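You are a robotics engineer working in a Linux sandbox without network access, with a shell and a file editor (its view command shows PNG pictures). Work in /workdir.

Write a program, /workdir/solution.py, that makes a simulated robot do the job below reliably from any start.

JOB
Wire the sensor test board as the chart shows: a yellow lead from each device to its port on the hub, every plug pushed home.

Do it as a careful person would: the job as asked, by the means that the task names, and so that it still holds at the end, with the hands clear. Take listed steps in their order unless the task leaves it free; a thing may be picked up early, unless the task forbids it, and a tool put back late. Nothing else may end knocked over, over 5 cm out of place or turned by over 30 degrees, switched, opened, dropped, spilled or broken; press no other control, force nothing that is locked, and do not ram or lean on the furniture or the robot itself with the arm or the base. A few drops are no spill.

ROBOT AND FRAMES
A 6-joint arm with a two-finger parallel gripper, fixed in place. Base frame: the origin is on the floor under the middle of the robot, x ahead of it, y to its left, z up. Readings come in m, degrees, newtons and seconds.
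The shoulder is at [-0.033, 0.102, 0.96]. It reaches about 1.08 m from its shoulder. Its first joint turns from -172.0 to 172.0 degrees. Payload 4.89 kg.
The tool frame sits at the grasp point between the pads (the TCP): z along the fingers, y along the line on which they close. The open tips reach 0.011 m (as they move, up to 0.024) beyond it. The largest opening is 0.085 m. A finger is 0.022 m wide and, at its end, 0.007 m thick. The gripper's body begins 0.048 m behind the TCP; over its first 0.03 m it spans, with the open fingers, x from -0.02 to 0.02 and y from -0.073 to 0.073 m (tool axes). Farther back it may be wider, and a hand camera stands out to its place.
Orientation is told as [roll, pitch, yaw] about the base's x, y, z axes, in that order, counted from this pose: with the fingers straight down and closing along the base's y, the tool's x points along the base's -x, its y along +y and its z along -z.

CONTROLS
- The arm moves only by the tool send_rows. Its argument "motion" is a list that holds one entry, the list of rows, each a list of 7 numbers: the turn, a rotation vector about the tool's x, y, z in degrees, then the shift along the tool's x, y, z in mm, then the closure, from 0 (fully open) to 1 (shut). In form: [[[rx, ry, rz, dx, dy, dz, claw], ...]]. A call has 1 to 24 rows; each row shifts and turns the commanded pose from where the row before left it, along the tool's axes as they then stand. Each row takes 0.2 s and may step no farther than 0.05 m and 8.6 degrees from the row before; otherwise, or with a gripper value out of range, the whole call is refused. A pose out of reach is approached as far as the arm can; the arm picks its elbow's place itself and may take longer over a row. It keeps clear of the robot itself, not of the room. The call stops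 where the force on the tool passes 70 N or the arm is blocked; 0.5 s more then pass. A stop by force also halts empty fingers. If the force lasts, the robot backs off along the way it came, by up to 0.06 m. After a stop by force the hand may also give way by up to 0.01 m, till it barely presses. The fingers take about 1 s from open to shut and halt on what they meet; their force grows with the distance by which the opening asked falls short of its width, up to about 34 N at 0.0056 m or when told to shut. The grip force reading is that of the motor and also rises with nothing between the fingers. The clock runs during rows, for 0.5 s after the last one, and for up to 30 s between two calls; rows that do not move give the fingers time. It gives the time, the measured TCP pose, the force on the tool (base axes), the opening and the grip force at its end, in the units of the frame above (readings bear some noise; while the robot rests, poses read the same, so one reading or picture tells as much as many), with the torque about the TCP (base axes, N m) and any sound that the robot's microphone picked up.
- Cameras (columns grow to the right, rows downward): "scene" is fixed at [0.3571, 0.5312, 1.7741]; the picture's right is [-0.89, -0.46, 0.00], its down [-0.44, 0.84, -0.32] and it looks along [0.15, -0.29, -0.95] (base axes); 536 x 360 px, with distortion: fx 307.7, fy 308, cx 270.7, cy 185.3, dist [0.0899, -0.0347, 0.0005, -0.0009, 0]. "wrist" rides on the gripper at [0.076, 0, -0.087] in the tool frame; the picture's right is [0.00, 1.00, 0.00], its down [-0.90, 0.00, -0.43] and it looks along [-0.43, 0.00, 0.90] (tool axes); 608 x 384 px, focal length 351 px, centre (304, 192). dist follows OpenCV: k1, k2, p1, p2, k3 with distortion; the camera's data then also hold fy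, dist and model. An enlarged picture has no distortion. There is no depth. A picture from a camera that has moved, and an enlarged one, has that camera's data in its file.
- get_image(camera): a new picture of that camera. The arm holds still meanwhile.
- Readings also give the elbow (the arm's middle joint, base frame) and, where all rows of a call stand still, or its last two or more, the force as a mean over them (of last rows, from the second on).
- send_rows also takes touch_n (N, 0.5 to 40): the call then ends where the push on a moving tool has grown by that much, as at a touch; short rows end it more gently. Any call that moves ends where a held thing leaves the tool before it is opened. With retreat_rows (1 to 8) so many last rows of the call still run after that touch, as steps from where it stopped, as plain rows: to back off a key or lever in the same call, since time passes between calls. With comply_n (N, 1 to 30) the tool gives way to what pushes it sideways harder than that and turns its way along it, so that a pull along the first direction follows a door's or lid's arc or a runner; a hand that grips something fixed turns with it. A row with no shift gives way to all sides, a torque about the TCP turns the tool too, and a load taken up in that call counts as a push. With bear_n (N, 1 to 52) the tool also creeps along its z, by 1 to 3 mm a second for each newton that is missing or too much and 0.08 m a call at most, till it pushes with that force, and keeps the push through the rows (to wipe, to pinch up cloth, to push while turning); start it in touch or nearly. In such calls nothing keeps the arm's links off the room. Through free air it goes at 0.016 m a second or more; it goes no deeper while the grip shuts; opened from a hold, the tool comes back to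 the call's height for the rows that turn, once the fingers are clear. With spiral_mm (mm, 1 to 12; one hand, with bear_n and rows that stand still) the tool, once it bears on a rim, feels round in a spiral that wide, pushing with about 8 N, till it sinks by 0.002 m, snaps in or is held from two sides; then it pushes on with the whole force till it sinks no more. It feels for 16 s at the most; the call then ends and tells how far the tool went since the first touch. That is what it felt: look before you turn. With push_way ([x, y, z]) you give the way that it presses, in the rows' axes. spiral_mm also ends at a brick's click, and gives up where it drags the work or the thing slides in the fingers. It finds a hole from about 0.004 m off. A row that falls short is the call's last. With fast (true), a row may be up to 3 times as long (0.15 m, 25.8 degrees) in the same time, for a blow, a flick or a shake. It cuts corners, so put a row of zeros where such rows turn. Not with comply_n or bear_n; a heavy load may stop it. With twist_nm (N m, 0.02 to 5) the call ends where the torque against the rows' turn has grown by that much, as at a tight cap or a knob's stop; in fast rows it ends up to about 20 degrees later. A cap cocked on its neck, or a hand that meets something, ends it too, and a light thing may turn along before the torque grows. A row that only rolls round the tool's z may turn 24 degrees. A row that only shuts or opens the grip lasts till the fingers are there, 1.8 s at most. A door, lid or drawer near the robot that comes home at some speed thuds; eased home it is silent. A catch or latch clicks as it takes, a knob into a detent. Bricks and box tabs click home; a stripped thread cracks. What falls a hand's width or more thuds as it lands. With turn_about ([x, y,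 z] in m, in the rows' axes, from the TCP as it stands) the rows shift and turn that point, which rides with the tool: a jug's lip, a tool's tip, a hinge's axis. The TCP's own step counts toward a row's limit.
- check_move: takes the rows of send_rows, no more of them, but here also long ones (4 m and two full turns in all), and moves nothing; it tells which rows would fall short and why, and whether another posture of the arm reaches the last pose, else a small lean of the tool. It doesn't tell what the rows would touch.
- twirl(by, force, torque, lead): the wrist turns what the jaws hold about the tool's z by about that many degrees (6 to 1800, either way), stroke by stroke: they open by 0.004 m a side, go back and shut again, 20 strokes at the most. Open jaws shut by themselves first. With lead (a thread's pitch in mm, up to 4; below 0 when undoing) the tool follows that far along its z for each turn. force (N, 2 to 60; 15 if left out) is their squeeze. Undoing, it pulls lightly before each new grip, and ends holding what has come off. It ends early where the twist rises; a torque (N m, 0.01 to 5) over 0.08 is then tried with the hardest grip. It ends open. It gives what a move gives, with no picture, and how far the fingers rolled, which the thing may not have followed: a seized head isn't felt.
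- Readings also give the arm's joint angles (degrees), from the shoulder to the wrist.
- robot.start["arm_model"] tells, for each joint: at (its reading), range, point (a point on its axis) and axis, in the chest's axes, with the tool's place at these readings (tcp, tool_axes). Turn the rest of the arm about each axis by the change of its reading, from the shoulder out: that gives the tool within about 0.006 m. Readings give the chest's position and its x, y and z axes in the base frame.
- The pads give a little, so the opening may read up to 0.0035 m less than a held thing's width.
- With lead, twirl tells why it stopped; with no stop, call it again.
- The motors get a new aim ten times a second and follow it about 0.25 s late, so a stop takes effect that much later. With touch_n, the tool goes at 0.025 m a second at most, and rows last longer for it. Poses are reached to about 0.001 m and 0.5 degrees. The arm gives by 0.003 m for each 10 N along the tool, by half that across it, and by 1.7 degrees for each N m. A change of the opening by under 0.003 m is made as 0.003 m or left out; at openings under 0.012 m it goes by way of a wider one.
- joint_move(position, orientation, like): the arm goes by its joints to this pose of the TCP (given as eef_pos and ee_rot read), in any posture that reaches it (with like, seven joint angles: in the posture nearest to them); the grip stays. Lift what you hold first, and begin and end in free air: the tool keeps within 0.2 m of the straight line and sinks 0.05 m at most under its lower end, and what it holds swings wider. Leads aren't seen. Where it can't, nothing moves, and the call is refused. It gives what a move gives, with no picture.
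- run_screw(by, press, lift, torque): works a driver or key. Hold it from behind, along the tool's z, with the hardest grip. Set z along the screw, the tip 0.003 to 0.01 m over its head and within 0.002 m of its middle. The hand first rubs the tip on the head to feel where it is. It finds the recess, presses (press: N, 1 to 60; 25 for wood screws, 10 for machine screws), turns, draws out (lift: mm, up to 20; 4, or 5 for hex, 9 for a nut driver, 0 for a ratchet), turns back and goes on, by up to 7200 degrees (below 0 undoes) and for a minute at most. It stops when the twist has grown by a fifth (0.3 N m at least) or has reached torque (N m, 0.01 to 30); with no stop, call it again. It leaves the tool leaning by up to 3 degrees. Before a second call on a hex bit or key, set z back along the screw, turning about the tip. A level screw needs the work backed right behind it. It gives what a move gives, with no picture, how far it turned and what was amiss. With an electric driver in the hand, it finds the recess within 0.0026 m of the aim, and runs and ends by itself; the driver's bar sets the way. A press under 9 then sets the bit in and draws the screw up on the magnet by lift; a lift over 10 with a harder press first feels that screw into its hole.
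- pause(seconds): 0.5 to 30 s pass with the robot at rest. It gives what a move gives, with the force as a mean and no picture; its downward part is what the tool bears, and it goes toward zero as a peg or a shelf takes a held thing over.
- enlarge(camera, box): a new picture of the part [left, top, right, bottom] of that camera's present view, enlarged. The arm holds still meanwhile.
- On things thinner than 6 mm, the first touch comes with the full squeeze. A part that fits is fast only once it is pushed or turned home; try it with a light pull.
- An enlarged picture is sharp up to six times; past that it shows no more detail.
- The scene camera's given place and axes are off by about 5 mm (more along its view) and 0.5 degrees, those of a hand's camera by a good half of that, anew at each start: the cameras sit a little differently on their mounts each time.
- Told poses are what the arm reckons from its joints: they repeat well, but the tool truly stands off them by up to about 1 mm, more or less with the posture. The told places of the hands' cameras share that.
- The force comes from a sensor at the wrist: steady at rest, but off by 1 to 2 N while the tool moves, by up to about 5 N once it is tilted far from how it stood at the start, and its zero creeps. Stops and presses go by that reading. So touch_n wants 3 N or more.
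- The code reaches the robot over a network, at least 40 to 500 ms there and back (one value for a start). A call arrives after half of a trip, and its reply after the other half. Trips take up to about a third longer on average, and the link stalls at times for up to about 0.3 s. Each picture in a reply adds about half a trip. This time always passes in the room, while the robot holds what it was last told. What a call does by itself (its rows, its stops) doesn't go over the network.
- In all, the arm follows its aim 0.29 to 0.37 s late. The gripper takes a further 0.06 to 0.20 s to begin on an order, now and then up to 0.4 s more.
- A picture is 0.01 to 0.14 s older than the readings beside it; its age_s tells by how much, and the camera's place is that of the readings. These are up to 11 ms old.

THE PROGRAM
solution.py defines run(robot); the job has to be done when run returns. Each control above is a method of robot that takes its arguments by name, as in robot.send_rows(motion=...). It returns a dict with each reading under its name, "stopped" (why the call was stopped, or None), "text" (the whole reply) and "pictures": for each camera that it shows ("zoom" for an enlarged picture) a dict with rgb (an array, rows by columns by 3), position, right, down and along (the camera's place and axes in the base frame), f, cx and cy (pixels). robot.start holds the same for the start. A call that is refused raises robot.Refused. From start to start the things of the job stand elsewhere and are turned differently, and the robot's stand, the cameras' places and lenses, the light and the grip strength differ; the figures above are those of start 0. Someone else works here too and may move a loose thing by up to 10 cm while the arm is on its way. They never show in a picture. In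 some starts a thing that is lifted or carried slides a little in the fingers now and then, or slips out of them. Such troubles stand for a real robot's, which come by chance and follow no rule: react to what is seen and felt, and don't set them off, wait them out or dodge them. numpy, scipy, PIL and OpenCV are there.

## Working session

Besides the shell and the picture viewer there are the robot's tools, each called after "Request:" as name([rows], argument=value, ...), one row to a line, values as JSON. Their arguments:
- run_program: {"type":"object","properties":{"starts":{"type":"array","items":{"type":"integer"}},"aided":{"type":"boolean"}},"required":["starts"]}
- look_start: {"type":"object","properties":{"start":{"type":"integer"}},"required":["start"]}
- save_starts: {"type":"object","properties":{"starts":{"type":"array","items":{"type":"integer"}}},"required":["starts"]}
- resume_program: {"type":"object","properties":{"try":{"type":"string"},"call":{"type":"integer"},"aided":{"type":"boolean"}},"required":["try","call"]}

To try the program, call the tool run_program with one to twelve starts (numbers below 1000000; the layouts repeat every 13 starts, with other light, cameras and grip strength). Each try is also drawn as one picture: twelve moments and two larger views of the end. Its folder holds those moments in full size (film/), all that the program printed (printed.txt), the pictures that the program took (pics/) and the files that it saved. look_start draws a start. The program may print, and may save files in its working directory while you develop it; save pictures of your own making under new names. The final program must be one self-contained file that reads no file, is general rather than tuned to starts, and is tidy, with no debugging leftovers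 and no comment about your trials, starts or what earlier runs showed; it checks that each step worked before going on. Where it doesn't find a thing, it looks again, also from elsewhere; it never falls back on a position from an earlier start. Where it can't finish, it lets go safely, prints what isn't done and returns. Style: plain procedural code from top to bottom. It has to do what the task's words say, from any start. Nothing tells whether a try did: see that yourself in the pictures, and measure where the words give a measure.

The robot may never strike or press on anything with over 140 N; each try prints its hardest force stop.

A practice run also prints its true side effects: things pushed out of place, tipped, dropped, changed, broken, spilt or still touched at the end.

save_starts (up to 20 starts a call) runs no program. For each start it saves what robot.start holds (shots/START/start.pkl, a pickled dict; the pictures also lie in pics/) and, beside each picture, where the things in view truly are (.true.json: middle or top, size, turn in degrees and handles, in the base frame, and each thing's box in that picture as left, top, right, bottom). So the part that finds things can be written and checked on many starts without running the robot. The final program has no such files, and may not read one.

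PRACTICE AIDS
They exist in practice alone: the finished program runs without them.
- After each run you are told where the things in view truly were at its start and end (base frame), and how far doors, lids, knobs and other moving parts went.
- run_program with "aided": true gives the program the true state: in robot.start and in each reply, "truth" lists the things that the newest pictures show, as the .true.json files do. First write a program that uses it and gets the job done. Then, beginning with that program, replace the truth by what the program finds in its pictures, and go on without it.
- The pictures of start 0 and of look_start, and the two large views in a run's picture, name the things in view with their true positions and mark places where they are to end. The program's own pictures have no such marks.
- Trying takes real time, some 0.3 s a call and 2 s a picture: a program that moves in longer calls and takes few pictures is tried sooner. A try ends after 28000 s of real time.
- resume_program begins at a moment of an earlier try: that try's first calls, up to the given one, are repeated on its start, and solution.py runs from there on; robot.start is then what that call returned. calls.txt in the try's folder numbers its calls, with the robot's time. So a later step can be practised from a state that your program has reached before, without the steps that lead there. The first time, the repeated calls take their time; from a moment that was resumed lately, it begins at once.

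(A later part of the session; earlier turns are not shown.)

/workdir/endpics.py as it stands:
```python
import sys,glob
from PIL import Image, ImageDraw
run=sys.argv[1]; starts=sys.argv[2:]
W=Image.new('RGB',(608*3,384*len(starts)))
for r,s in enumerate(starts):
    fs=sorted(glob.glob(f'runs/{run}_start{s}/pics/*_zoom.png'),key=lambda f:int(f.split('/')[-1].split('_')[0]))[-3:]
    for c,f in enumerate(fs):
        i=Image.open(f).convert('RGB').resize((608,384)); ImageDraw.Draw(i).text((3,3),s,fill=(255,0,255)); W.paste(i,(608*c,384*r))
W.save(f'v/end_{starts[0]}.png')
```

Request:
run_program(starts=[26005,39005,52005,26006,39006,26007,39007,52007,26009,39009,52009,26004], aided=false)

```text
start 26005: the program ran to its end; ended at 958 s after 507 calls; force stops 0; side effects: none; picture: runs/062_start26005/film.png
truly, at the start (base frame, m): yellow lead middle [0.529, 0.626, 0.743]; yellow plug middle [0.493, 0.531, 0.747], turned -2.0 degrees; yellow plug middle [0.533, 0.525, 0.747], turned 162.0 degrees; yellow lead middle [0.617, 0.649, 0.743]; yellow plug middle [0.597, 0.546, 0.747], turned 21.0 degrees; yellow plug middle [0.626, 0.554, 0.747], turned 26.0 degrees; yellow lead middle [0.7, 0.598, 0.743]; yellow plug middle [0.688, 0.498, 0.747], turned 84.0 degrees; yellow plug middle [0.727, 0.499, 0.747], turned 158.0 degrees; yellow lead middle [0.792, 0.586, 0.743]; yellow plug middle [0.827, 0.491, 0.747], turned 38.0 degrees; yellow plug middle [0.861, 0.512, 0.747], turned -158.0 degrees; yellow lead middle [0.625, -0.099, 0.744]; yellow plug middle [0.553, -0.028, 0.747], turned 36.0 degrees; yellow plug middle [0.585, -0.004, 0.747], turned -1.0 degrees; yellow lead middle [0.653, -0.081, 0.744]
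truly, at the end (base frame, m): yellow lead middle [0.693, 0.266, 0.838]; yellow plug middle [0.695, 0.215, 0.792], turned -119.0 degrees; yellow plug middle [0.627, 0.326, 0.792], turned -71.0 degrees; yellow lead middle [0.617, 0.351, 0.831]; yellow plug middle [0.583, 0.326, 0.792], turned -55.0 degrees; yellow plug middle [0.695, 0.305, 0.792], turned 15.0 degrees; yellow lead middle [0.617, 0.336, 0.843]; yellow plug middle [0.627, 0.238, 0.792], turned -40.0 degrees; yellow plug middle [0.695, 0.395, 0.792], turned 7.0 degrees; yellow lead middle [0.55, 0.344, 0.799]; yellow plug middle [0.583, 0.282, 0.792], turned -119.0 degrees; yellow plug middle [0.515, 0.37, 0.792], turned -165.0 degrees; yellow lead middle [0.55, 0.184, 0.803]; yellow plug middle [0.583, 0.196, 0.793], turned -75.0 degrees; yellow plug middle [0.515, 0.26, 0.792], turned -90.0 degrees; yellow lead middle [0.6, 0.191, 0.806]

start 39005: the program ran to its end; ended at 990 s after 533 calls; force stops 0; side effects: none; picture: runs/062_start39005/film.png
truly, at the start (base frame, m): yellow lead middle [0.529, 0.626, 0.743]; yellow plug middle [0.493, 0.531, 0.747], turned -2.0 degrees; yellow plug middle [0.533, 0.525, 0.747], turned 162.0 degrees; yellow lead middle [0.617, 0.649, 0.743]; yellow plug middle [0.597, 0.546, 0.747], turned 21.0 degrees; yellow plug middle [0.626, 0.554, 0.747], turned 26.0 degrees; yellow lead middle [0.7, 0.598, 0.743]; yellow plug middle [0.688, 0.498, 0.747], turned 84.0 degrees; yellow plug middle [0.727, 0.499, 0.747], turned 158.0 degrees; yellow lead middle [0.792, 0.586, 0.743]; yellow plug middle [0.827, 0.491, 0.747], turned 38.0 degrees; yellow plug middle [0.861, 0.512, 0.747], turned -158.0 degrees; yellow lead middle [0.625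, -0.099, 0.744]; yellow plug middle [0.553, -0.028, 0.747], turned 36.0 degrees; yellow plug middle [0.585, -0.004, 0.747], turned -1.0 degrees; yellow lead middle [0.653, -0.081, 0.744]
truly, at the end (base frame, m): yellow lead middle [0.692, 0.266, 0.832]; yellow plug middle [0.695, 0.215, 0.792], turned -118.0 degrees; yellow plug middle [0.627, 0.326, 0.792], turned -71.0 degrees; yellow lead middle [0.634, 0.364, 0.82]; yellow plug middle [0.583, 0.326, 0.792], turned -55.0 degrees; yellow plug middle [0.695, 0.305, 0.792], turned 16.0 degrees; yellow lead middle [0.634, 0.332, 0.819]; yellow plug middle [0.627, 0.238, 0.792], turned -117.0 degrees; yellow plug middle [0.695, 0.396, 0.792], turned 140.0 degrees; yellow lead middle [0.562, 0.353, 0.805]; yellow plug middle [0.583, 0.282, 0.792], turned -119.0 degrees; yellow plug middle [0.515, 0.37, 0.792], turned -156.0 degrees; yellow lead middle [0.55, 0.181, 0.817]; yellow plug middle [0.583, 0.194, 0.792], turned -78.0 degrees; yellow plug middle [0.515, 0.26, 0.792], turned -74.0 degrees; yellow lead middle [0.604, 0.192, 0.813]

start 52005: the program ran to its end; ended at 984 s after 526 calls; force stops 0; side effects: none; picture: runs/062_start52005/film.png
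truly, at the start (base frame, m): yellow lead middle [0.529, 0.626, 0.743]; yellow plug middle [0.493, 0.531, 0.747], turned -2.0 degrees; yellow plug middle [0.533, 0.525, 0.747], turned 162.0 degrees; yellow lead middle [0.617, 0.649, 0.743]; yellow plug middle [0.597, 0.546, 0.747], turned 21.0 degrees; yellow plug middle [0.626, 0.554, 0.747], turned 26.0 degrees; yellow lead middle [0.7, 0.598, 0.743]; yellow plug middle [0.688, 0.498, 0.747], turned 84.0 degrees; yellow plug middle [0.727, 0.499, 0.747], turned 158.0 degrees; yellow lead middle [0.792, 0.586, 0.743]; yellow plug middle [0.827, 0.491, 0.747], turned 38.0 degrees; yellow plug middle [0.861, 0.512, 0.747], turned -158.0 degrees; yellow lead middle [0.625, -0.099, 0.744]; yellow plug middle [0.553, -0.028, 0.747], turned 36.0 degrees; yellow plug middle [0.585, -0.004, 0.747], turned -1.0 degrees; yellow lead middle [0.653, -0.081, 0.744]
truly, at the end (base frame, m): yellow lead middle [0.696, 0.265, 0.837]; yellow plug middle [0.695, 0.215, 0.792], turned -119.0 degrees; yellow plug middle [0.627, 0.326, 0.792], turned -71.0 degrees; yellow lead middle [0.635, 0.366, 0.824]; yellow plug middle [0.583, 0.326, 0.792], turned -50.0 degrees; yellow plug middle [0.695, 0.305, 0.792], turned 14.0 degrees; yellow lead middle [0.633, 0.331, 0.819]; yellow plug middle [0.627, 0.238, 0.792], turned -117.0 degrees; yellow plug middle [0.695, 0.394, 0.793], turned 141.0 degrees; yellow lead middle [0.553, 0.345, 0.799]; yellow plug middle [0.583, 0.282, 0.792], turned -119.0 degrees; yellow plug middle [0.515, 0.37, 0.792], turned -168.0 degrees; yellow lead middle [0.559, 0.193, 0.8]; yellow plug middle [0.583, 0.195, 0.793], turned -79.0 degrees; yellow plug middle [0.515, 0.26, 0.792], turned -74.0 degrees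; yellow lead middle [0.603, 0.192, 0.803]

start 26006: the program ran to its end; ended at 1320 s after 681 calls; force stops 0; side effects: none; picture: runs/062_start26006/film.png
truly, at the start (base frame, m): yellow lead middle [0.512, 0.56, 0.743]; yellow plug middle [0.464, 0.47, 0.747], turned -9.0 degrees; yellow plug middle [0.502, 0.459, 0.747], turned 151.0 degrees; yellow lead middle [0.59, 0.62, 0.744]; yellow plug middle [0.553, 0.517, 0.747], turned 162.0 degrees; yellow plug middle [0.59, 0.527, 0.747], turned -179.0 degrees; yellow lead middle [0.643, 0.613, 0.744]; yellow plug middle [0.646, 0.513, 0.747], turned 14.0 degrees; yellow plug middle [0.683, 0.518, 0.747], turned 15.0 degrees; yellow lead middle [0.773, 0.571, 0.743]; yellow plug middle [0.729, 0.48, 0.747], turned -8.0 degrees; yellow plug middle [0.767, 0.47, 0.747], turned 157.0 degrees; yellow lead middle [0.527, -0.163, 0.743]; yellow plug middle [0.516, -0.061, 0.747], turned 3.0 degrees; yellow plug middle [0.556, -0.065, 0.747], turned 161.0 degrees; yellow lead middle [0.637, -0.132, 0.743]
truly, at the end (base frame, m): yellow lead middle [0.65, 0.244, 0.821]; yellow plug middle [0.645, 0.165, 0.792], turned -105.0 degrees; yellow plug middle [0.578, 0.276, 0.793], turned -101.0 degrees; yellow lead middle [0.626, 0.273, 0.815]; yellow plug middle [0.644, 0.345, 0.792], turned 32.0 degrees; yellow plug middle [0.577, 0.188, 0.792], turned -137.0 degrees; yellow lead middle [0.605, 0.305, 0.812]; yellow plug middle [0.645, 0.255, 0.793], turned -72.0 degrees; yellow plug middle [0.533, 0.276, 0.792], turned -101.0 degrees; yellow lead middle [0.511, 0.303, 0.805]; yellow plug middle [0.533, 0.232, 0.792], turned -126.0 degrees; yellow plug middle [0.465, 0.32, 0.792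], turned -163.0 degrees; yellow lead middle [0.512, 0.129, 0.824]; yellow plug middle [0.533, 0.144, 0.792], turned -80.0 degrees; yellow plug middle [0.466, 0.21, 0.793], turned -79.0 degrees; yellow lead middle [0.555, 0.098, 0.821]
CLAMP: the plug is no longer where it was seen
CLAMP: the arm was stopped on its way

start 39006: the program ran to its end; ended at 1097 s after 568 calls; force stops 0; side effects: none; picture: runs/062_start39006/film.png
truly, at the start (base frame, m): yellow lead middle [0.512, 0.56, 0.743]; yellow plug middle [0.464, 0.47, 0.747], turned -9.0 degrees; yellow plug middle [0.502, 0.459, 0.747], turned 151.0 degrees; yellow lead middle [0.59, 0.62, 0.744]; yellow plug middle [0.553, 0.517, 0.747], turned 162.0 degrees; yellow plug middle [0.59, 0.527, 0.747], turned -179.0 degrees; yellow lead middle [0.643, 0.613, 0.744]; yellow plug middle [0.646, 0.513, 0.747], turned 14.0 degrees; yellow plug middle [0.683, 0.518, 0.747], turned 15.0 degrees; yellow lead middle [0.773, 0.571, 0.743]; yellow plug middle [0.729, 0.48, 0.747], turned -8.0 degrees; yellow plug middle [0.767, 0.47, 0.747], turned 157.0 degrees; yellow lead middle [0.527, -0.163, 0.743]; yellow plug middle [0.516, -0.061, 0.747], turned 3.0 degrees; yellow plug middle [0.556, -0.065, 0.747], turned 161.0 degrees; yellow lead middle [0.637, -0.132, 0.743]
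truly, at the end (base frame, m): yellow lead middle [0.648, 0.245, 0.818]; yellow plug middle [0.645, 0.165, 0.792], turned -132.0 degrees; yellow plug middle [0.577, 0.276, 0.792], turned -102.0 degrees; yellow lead middle [0.585, 0.224, 0.823]; yellow plug middle [0.533, 0.276, 0.792], turned -106.0 degrees; yellow plug middle [0.645, 0.255, 0.792], turned 17.0 degrees; yellow lead middle [0.571, 0.278, 0.809]; yellow plug middle [0.577, 0.188, 0.792], turned -46.0 degrees; yellow plug middle [0.645, 0.345, 0.792], turned 112.0 degrees; yellow lead middle [0.511, 0.302, 0.805]; yellow plug middle [0.533, 0.232, 0.792], turned -130.0 degrees; yellow plug middle [0.465, 0.32, 0.792], turned -159.0 degrees; yellow lead middle [0.509, 0.13, 0.826]; yellow plug middle [0.533, 0.144, 0.792], turned -78.0 degrees; yellow plug middle [0.465, 0.21, 0.792], turned -82.0 degrees; yellow lead middle [0.554, 0.096, 0.829]
CLAMP: the plug is no longer where it was seen

start 26007: the program ran to its end; ended at 1101 s after 530 calls; force stops 0; side effects: none; picture: runs/062_start26007/film.png
truly, at the start (base frame, m): yellow lead middle [0.453, 0.705, 0.743]; yellow plug middle [0.421, 0.609, 0.747], turned -1.0 degrees; yellow plug middle [0.46, 0.604, 0.747], turned 163.0 degrees; yellow lead middle [0.581, 0.694, 0.745]; yellow plug middle [0.52, 0.611, 0.747], turned 154.0 degrees; yellow plug middle [0.557, 0.596, 0.747], turned 162.0 degrees; yellow lead middle [0.608, 0.643, 0.743]; yellow plug middle [0.6, 0.542, 0.747], turned 16.0 degrees; yellow plug middle [0.639, 0.546, 0.747], turned 176.0 degrees; yellow lead middle [0.741, 0.687, 0.743]; yellow plug middle [0.687, 0.601, 0.747], turned -14.0 degrees; yellow plug middle [0.725, 0.587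, 0.747], turned 150.0 degrees; yellow lead middle [0.437, -0.04, 0.743]; yellow plug middle [0.426, 0.062, 0.747], turned 3.0 degrees; yellow plug middle [0.466, 0.058, 0.747], turned 161.0 degrees; yellow lead middle [0.592, -0.082, 0.743]
truly, at the end (base frame, m): yellow lead middle [0.586, 0.347, 0.82]; yellow plug middle [0.527, 0.376, 0.792], turned -74.0 degrees; yellow plug middle [0.595, 0.265, 0.792], turned -42.0 degrees; yellow lead middle [0.546, 0.4, 0.804]; yellow plug middle [0.483, 0.377, 0.793], turned -109.0 degrees; yellow plug middle [0.595, 0.355, 0.792], turned 129.0 degrees; yellow lead middle [0.518, 0.383, 0.819]; yellow plug middle [0.527, 0.288, 0.792], turned -46.0 degrees; yellow plug middle [0.595, 0.445, 0.792], turned 114.0 degrees; yellow lead middle [0.461, 0.403, 0.806]; yellow plug middle [0.483, 0.332, 0.792], turned -112.0 degrees; yellow plug middle [0.415, 0.42, 0.792], turned -150.0 degrees; yellow lead middle [0.562, 0.239, 0.822]; yellow plug middle [0.595, 0.175, 0.792], turned 174.0 degrees; yellow plug middle [0.483, 0.288, 0.792], turned -80.0 degrees; yellow lead middle [0.47, 0.234, 0.839]

start 39007: the program ran to its end; ended at 1455 s after 635 calls; force stops 0; side effects: none; picture: runs/062_start39007/film.png
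truly, at the start (base frame, m): yellow lead middle [0.453, 0.705, 0.743]; yellow plug middle [0.421, 0.609, 0.747], turned -1.0 degrees; yellow plug middle [0.46, 0.604, 0.747], turned 163.0 degrees; yellow lead middle [0.581, 0.694, 0.745]; yellow plug middle [0.52, 0.611, 0.747], turned 154.0 degrees; yellow plug middle [0.557, 0.596, 0.747], turned 162.0 degrees; yellow lead middle [0.608, 0.643, 0.743]; yellow plug middle [0.6, 0.542, 0.747], turned 16.0 degrees; yellow plug middle [0.639, 0.546, 0.747], turned 176.0 degrees; yellow lead middle [0.741, 0.687, 0.743]; yellow plug middle [0.687, 0.601, 0.747], turned -14.0 degrees; yellow plug middle [0.725, 0.587, 0.747], turned 150.0 degrees; yellow lead middle [0.437, -0.04, 0.743]; yellow plug middle [0.426, 0.062, 0.747], turned 3.0 degrees; yellow plug middle [0.466, 0.058, 0.747], turned 161.0 degrees; yellow lead middle [0.592, -0.082, 0.743]
truly, at the end (base frame, m): yellow lead middle [0.567, 0.319, 0.801]; yellow plug middle [0.528, 0.375, 0.793], turned 66.0 degrees; yellow plug middle [0.595, 0.265, 0.792], turned 29.0 degrees; yellow lead middle [0.539, 0.395, 0.797]; yellow plug middle [0.483, 0.376, 0.792], turned -109.0 degrees; yellow plug middle [0.595, 0.355, 0.792], turned 93.0 degrees; yellow lead middle [0.52, 0.38, 0.812]; yellow plug middle [0.527, 0.289, 0.792], turned -45.0 degrees; yellow plug middle [0.595, 0.445, 0.792], turned 124.0 degrees; yellow lead middle [0.464, 0.403, 0.805]; yellow plug middle [0.483, 0.332, 0.792], turned -113.0 degrees; yellow plug middle [0.415, 0.42, 0.792], turned -147.0 degrees; yellow lead middle [0.563, 0.239, 0.821]; yellow plug middle [0.595, 0.175, 0.792], turned 168.0 degrees; yellow plug middle [0.483, 0.288, 0.792], turned -81.0 degrees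; yellow lead middle [0.461, 0.229, 0.834]
BELT: the lead's free plug was not found

start 52007: the program ran to its end; ended at 1559 s after 729 calls; force stops 0; side effects: none; picture: runs/062_start52007/film.png
truly, at the start (base frame, m): yellow lead middle [0.453, 0.705, 0.743]; yellow plug middle [0.421, 0.609, 0.747], turned -1.0 degrees; yellow plug middle [0.46, 0.604, 0.747], turned 163.0 degrees; yellow lead middle [0.581, 0.694, 0.745]; yellow plug middle [0.52, 0.611, 0.747], turned 154.0 degrees; yellow plug middle [0.557, 0.596, 0.747], turned 162.0 degrees; yellow lead middle [0.608, 0.643, 0.743]; yellow plug middle [0.6, 0.542, 0.747], turned 16.0 degrees; yellow plug middle [0.639, 0.546, 0.747], turned 176.0 degrees; yellow lead middle [0.741, 0.687, 0.743]; yellow plug middle [0.687, 0.601, 0.747], turned -14.0 degrees; yellow plug middle [0.725, 0.587, 0.747], turned 150.0 degrees; yellow lead middle [0.437, -0.04, 0.743]; yellow plug middle [0.426, 0.062, 0.747], turned 3.0 degrees; yellow plug middle [0.466, 0.058, 0.747], turned 161.0 degrees; yellow lead middle [0.592, -0.082, 0.743]
truly, at the end (base frame, m): yellow lead middle [0.546, 0.322, 0.814]; yellow plug middle [0.527, 0.376, 0.792], turned 115.0 degrees; yellow plug middle [0.595, 0.265, 0.792], turned -75.0 degrees; yellow lead middle [0.54, 0.394, 0.797]; yellow plug middle [0.483, 0.376, 0.792], turned -106.0 degrees; yellow plug middle [0.595, 0.355, 0.792], turned 99.0 degrees; yellow lead middle [0.519, 0.38, 0.813]; yellow plug middle [0.527, 0.288, 0.792], turned -43.0 degrees; yellow plug middle [0.595, 0.445, 0.792], turned 110.0 degrees; yellow lead middle [0.465, 0.403, 0.806]; yellow plug middle [0.483, 0.332, 0.792], turned -109.0 degrees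; yellow plug middle [0.415, 0.42, 0.792], turned -142.0 degrees; yellow lead middle [0.563, 0.239, 0.821]; yellow plug middle [0.595, 0.175, 0.792], turned 171.0 degrees; yellow plug middle [0.483, 0.288, 0.792], turned -79.0 degrees; yellow lead middle [0.462, 0.23, 0.839]
BELT: the plug slipped out of the fingers
BELT: the plug cannot be gripped where it lies
BELT: the lead's free plug was not found

start 26009: the program ran to its end; ended at 1788 s after 789 calls; force stops 0; side effects: none; picture: runs/062_start26009/film.png
truly, at the start (base frame, m): yellow lead middle [0.456, 0.632, 0.743]; yellow plug middle [0.475, 0.532, 0.747], turned 29.0 degrees; yellow plug middle [0.512, 0.547, 0.747], turned -167.0 degrees; yellow lead middle [0.619, 0.64, 0.744]; yellow plug middle [0.565, 0.553, 0.747], turned 23.0 degrees; yellow plug middle [0.603, 0.54, 0.747], turned -113.0 degrees; yellow lead middle [0.656, 0.612, 0.744]; yellow plug middle [0.646, 0.51, 0.747], turned -175.0 degrees; yellow plug middle [0.686, 0.515, 0.747], turned -175.0 degrees; yellow lead middle [0.734, 0.661, 0.743]; yellow plug middle [0.738, 0.559, 0.747], turned 20.0 degrees; yellow plug middle [0.777, 0.568, 0.747], turned -175.0 degrees; yellow lead middle [0.481, -0.106, 0.743]; yellow plug middle [0.434, -0.016, 0.747], turned 25.0 degrees; yellow plug middle [0.472, -0.004, 0.747], turned 72.0 degrees; yellow lead middle [0.538, -0.083, 0.743]
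truly, at the end (base frame, m): yellow lead middle [0.644, 0.288, 0.819]; yellow plug middle [0.645, 0.215, 0.792], turned -115.0 degrees; yellow plug middle [0.577, 0.326, 0.792], turned -82.0 degrees; yellow lead middle [0.496, 0.237, 0.809]; yellow plug middle [0.465, 0.15, 0.792], turned -112.0 degrees; yellow plug middle [0.577, 0.282, 0.792], turned 82.0 degrees; yellow lead middle [0.62, 0.326, 0.819]; yellow plug middle [0.645, 0.305, 0.792], turned -85.0 degrees; yellow plug middle [0.533, 0.326, 0.792], turned -106.0 degrees; yellow lead middle [0.571, 0.328, 0.809]; yellow plug middle [0.577, 0.238, 0.792], turned -49.0 degrees; yellow plug middle [0.645, 0.395, 0.792], turned 110.0 degrees; yellow lead middle [0.62, 0.197, 0.849]; yellow plug middle [0.645, 0.124, 0.793], turned 138.0 degrees; yellow plug middle [0.533, 0.238, 0.792], turned -78.0 degrees; yellow lead middle [0.444, 0.315, 0.816]
GATE: the plug was missed
The plug in socket 8 has come out
The plug in socket GATE has come out

start 39009: the program ran to its end; ended at 1281 s after 573 calls; force stops 0; side effects: none; picture: runs/062_start39009/film.png
truly, at the start (base frame, m): yellow lead middle [0.456, 0.632, 0.743]; yellow plug middle [0.475, 0.532, 0.747], turned 29.0 degrees; yellow plug middle [0.512, 0.547, 0.747], turned -167.0 degrees; yellow lead middle [0.619, 0.64, 0.744]; yellow plug middle [0.565, 0.553, 0.747], turned 23.0 degrees; yellow plug middle [0.603, 0.54, 0.747], turned -113.0 degrees; yellow lead middle [0.656, 0.612, 0.744]; yellow plug middle [0.646, 0.51, 0.747], turned -175.0 degrees; yellow plug middle [0.686, 0.515, 0.747], turned -175.0 degrees; yellow lead middle [0.734, 0.661, 0.743]; yellow plug middle [0.738, 0.559, 0.747], turned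 20.0 degrees; yellow plug middle [0.777, 0.568, 0.747], turned -175.0 degrees; yellow lead middle [0.481, -0.106, 0.743]; yellow plug middle [0.434, -0.016, 0.747], turned 25.0 degrees; yellow plug middle [0.472, -0.004, 0.747], turned 72.0 degrees; yellow lead middle [0.538, -0.083, 0.743]
truly, at the end (base frame, m): yellow lead middle [0.573, 0.278, 0.818]; yellow plug middle [0.645, 0.215, 0.792], turned -113.0 degrees; yellow plug middle [0.577, 0.326, 0.792], turned -80.0 degrees; yellow lead middle [0.634, 0.317, 0.83]; yellow plug middle [0.645, 0.395, 0.792], turned 126.0 degrees; yellow plug middle [0.577, 0.238, 0.792], turned -45.0 degrees; yellow lead middle [0.612, 0.355, 0.833]; yellow plug middle [0.645, 0.305, 0.792], turned -52.0 degrees; yellow plug middle [0.533, 0.326, 0.792], turned -106.0 degrees; yellow lead middle [0.461, 0.297, 0.818]; yellow plug middle [0.534, 0.281, 0.794], turned -38.0 degrees; yellow plug middle [0.465, 0.37, 0.792], turned 158.0 degrees; yellow lead middle [0.556, 0.19, 0.828]; yellow plug middle [0.465, 0.149, 0.793], turned 92.0 degrees; yellow plug middle [0.577, 0.283, 0.792], turned -107.0 degrees; yellow lead middle [0.613, 0.189, 0.82]

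start 52009: the program ran to its end; ended at 1725 s after 761 calls; force stops 0; side effects: none; picture: runs/062_start52009/film.png
truly, at the start (base frame, m): yellow lead middle [0.456, 0.632, 0.743]; yellow plug middle [0.475, 0.532, 0.747], turned 29.0 degrees; yellow plug middle [0.512, 0.547, 0.747], turned -167.0 degrees; yellow lead middle [0.619, 0.64, 0.744]; yellow plug middle [0.565, 0.553, 0.747], turned 23.0 degrees; yellow plug middle [0.603, 0.54, 0.747], turned -113.0 degrees; yellow lead middle [0.656, 0.612, 0.744]; yellow plug middle [0.646, 0.51, 0.747], turned -175.0 degrees; yellow plug middle [0.686, 0.515, 0.747], turned -175.0 degrees; yellow lead middle [0.734, 0.661, 0.743]; yellow plug middle [0.738, 0.559, 0.747], turned 20.0 degrees; yellow plug middle [0.777, 0.568, 0.747], turned -175.0 degrees; yellow lead middle [0.481, -0.106, 0.743]; yellow plug middle [0.434, -0.016, 0.747], turned 25.0 degrees; yellow plug middle [0.472, -0.004, 0.747], turned 72.0 degrees; yellow lead middle [0.538, -0.083, 0.743]
truly, at the end (base frame, m): yellow lead middle [0.65, 0.288, 0.829]; yellow plug middle [0.645, 0.215, 0.792], turned -111.0 degrees; yellow plug middle [0.577, 0.326, 0.792], turned -81.0 degrees; yellow lead middle [0.571, 0.328, 0.808]; yellow plug middle [0.577, 0.238, 0.792], turned -49.0 degrees; yellow plug middle [0.645, 0.395, 0.792], turned 119.0 degrees; yellow lead middle [0.609, 0.345, 0.807]; yellow plug middle [0.645, 0.305, 0.792], turned -100.0 degrees; yellow plug middle [0.533, 0.326, 0.792], turned -106.0 degrees; yellow lead middle [0.511, 0.353, 0.805]; yellow plug middle [0.533, 0.282, 0.792], turned -121.0 degrees; yellow plug middle [0.465, 0.37, 0.792], turned -163.0 degrees; yellow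 lead middle [0.556, 0.19, 0.81]; yellow plug middle [0.466, 0.15, 0.792], turned 55.0 degrees; yellow plug middle [0.577, 0.282, 0.792], turned -98.0 degrees; yellow lead middle [0.603, 0.19, 0.8]
The plug in socket GATE has come out
GATE: the plug cannot be brought to its socket as it is held

start 26004: the program ran to its end; ended at 1085 s after 576 calls; force stops 0; side effects: none; picture: runs/062_start26004/film.png
truly, at the start (base frame, m): yellow lead middle [0.362, 0.682, 0.743]; yellow plug middle [0.39, 0.585, 0.747], turned 34.0 degrees; yellow plug middle [0.426, 0.603, 0.747], turned -162.0 degrees; yellow lead middle [0.508, 0.677, 0.743]; yellow plug middle [0.506, 0.575, 0.747], turned 17.0 degrees; yellow plug middle [0.545, 0.582, 0.747], turned -179.0 degrees; yellow lead middle [0.653, 0.686, 0.743]; yellow plug middle [0.601, 0.598, 0.747], turned -14.0 degrees; yellow plug middle [0.638, 0.585, 0.747], turned 149.0 degrees; yellow lead middle [0.718, 0.692, 0.743]; yellow plug middle [0.7, 0.592, 0.747], turned 9.0 degrees; yellow plug middle [0.74, 0.593, 0.747], turned 174.0 degrees; yellow lead middle [0.43, -0.062, 0.743]; yellow plug middle [0.435, 0.04, 0.747], turned -6.0 degrees; yellow plug middle [0.474, 0.03, 0.747], turned 152.0 degrees; yellow lead middle [0.601, -0.052, 0.743]
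truly, at the end (base frame, m): yellow lead middle [0.589, 0.326, 0.852]; yellow plug middle [0.595, 0.265, 0.792], turned -115.0 degrees; yellow plug middle [0.527, 0.376, 0.792], turned -81.0 degrees; yellow lead middle [0.543, 0.415, 0.823]; yellow plug middle [0.483, 0.376, 0.792], turned -108.0 degrees; yellow plug middle [0.595, 0.355, 0.792], turned 35.0 degrees; yellow lead middle [0.518, 0.384, 0.816]; yellow plug middle [0.527, 0.288, 0.792], turned -50.0 degrees; yellow plug middle [0.595, 0.445, 0.792], turned 74.0 degrees; yellow lead middle [0.463, 0.403, 0.805]; yellow plug middle [0.483, 0.332, 0.792], turned -117.0 degrees; yellow plug middle [0.415, 0.42, 0.792], turned -150.0 degrees; yellow lead middle [0.561, 0.239, 0.818]; yellow plug middle [0.595, 0.175, 0.792], turned 175.0 degrees; yellow plug middle [0.483, 0.288, 0.792], turned -77.0 degrees; yellow lead middle [0.461, 0.229, 0.837]
```

```bash
cd /workdir; for g in "26005 39005 52005" "26006 39006 26007" "39007 52007 26004" "26009 39009 52009"; do python3 endpics.py 062 $g; done; cat src/z_heights.py
```

```text
def work():
    """Wire the devices in turn: a lead that is half in comes first, one that would not go in comes last."""
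    failures = dict.fromkeys(DEVICES, 0)
    for _ in range(16):
        todo = [device for device in unfinished() if failures[device] < 2]
        if not todo:
            return
        device = min(todo, key=lambda d: (failures[d], d not in half_wired(), turn_of(d)))
        connect(device, S.pairs[device])
        failures[device] += device in unfinished()
        if S.popped or not unfinished():
            check_plugs()


def run(robot):
    S.robot, S.chest, S.focal = robot, np.array(robot.start["chest position"]), robot.start["pictures"]["wrist"]["f"]
    S.table, S.origin, S.chart, S.pairs = S.chest[2] - 0.22, None, None, {}
    S.mount, S.balance = np.zeros(6), np.ones(3)
    S.claw, S.held, S.heard, S.popped = 0.0, None, "", False
    S.seated, S.sides, S.resting, S.stray, S.fallen = [], {}, [], None, False
    S.setbacks, S.attempt = 0, 0
    note(robot.start)
    S.aim = (S.at, S.axes)
    try:
        survey_board()
        S.pairs = read_chart()
        log("board", np.round(S.origin, 3), round(np.degrees(S.yaw)), S.pairs)
        set_grip(JAWS)
        take_stock(-1)
        work()
    except (Trouble, robot.Refused) as trouble:
        print("Stopped:", trouble)
        S.aim = (S.at, S.axes)
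        with suppress(robot.Refused):
            let_go()
    for device in unfinished():
        print("Not done: the lead of", device)
    log("SEATED", len(S.seated))
    dump("Send.pkl")
    log_truth()


    try:
        probe_heights()
    except (Trouble, robot.Refused) as trouble:
        log("PROBE STOPPED", trouble)


def height_views(tag):
    out = []
    for yaw, pitch in ((70, -25), (0, -22), (-70, -25)):
        travel(*vantage(S.origin, np.degrees(S.yaw) + yaw, pitch, 0.38)[0], headroom=0.2)
        for name in S.seated:
            v = look(socket_at(name) + 0.015 * UP, 0.09)
            v.rgb = v.rgb.astype(np.uint8)
            del v.yellow, v.black
            out.append((yaw, name, v))
    keep(tag, (out, S.robot.get_image(camera="scene").get("truth")))


def come_over(name, rise):
    at, axes = poses_for(socket_at(name) + SEAT * UP, -UP, upright(), range(0, 360, 10))
    cost = strain(at, axes, JAWS) + strain(at + 0.1 * UP, axes, JAWS).clip(0, 2)
    k = cost.argmin()
    travel(at[k] + HOVER * UP, axes[k], headroom=0.14)
    ok = glide([(at[k] + (rise + 0.003) * UP, axes[k])], step=0.005, touch_n=10)
    log("OVER", name, ok, S.reply["contact_force"])
    return ok


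def probe_heights():
    rng = np.random.default_rng(int(S.origin[0] * 1e6))
    names = [S.seated[k] for k in rng.choice(len(S.seated), 3, replace=False)]
    for name in names:
        if come_over(name, 0):
            grip_from_behind(name)
            if holding() and S.reply["grip_width"] < 0.0155:
                S.heard, z = "", S.at[2]
                for _ in range(8):
                    glide([(S.at + 0.0015 * UP, S.axes)], step=0.002)
                    if "pop" in S.heard:
                        break
                log("UNSEATED", name, S.heard, round((S.at[2] - z) * 1000, 1))
        release()
        withdraw()
    log_truth()
    height_views("heights")
    for name in names:
        if come_over(name, 0.027):
            grip_from_behind(name, 0.027)
            log("REPRESS", name, press(0.02, 28, -1), S.heard, np.round(S.at[2] - S.origin[2], 4))
        release()
        withdraw()
    log_truth()
```

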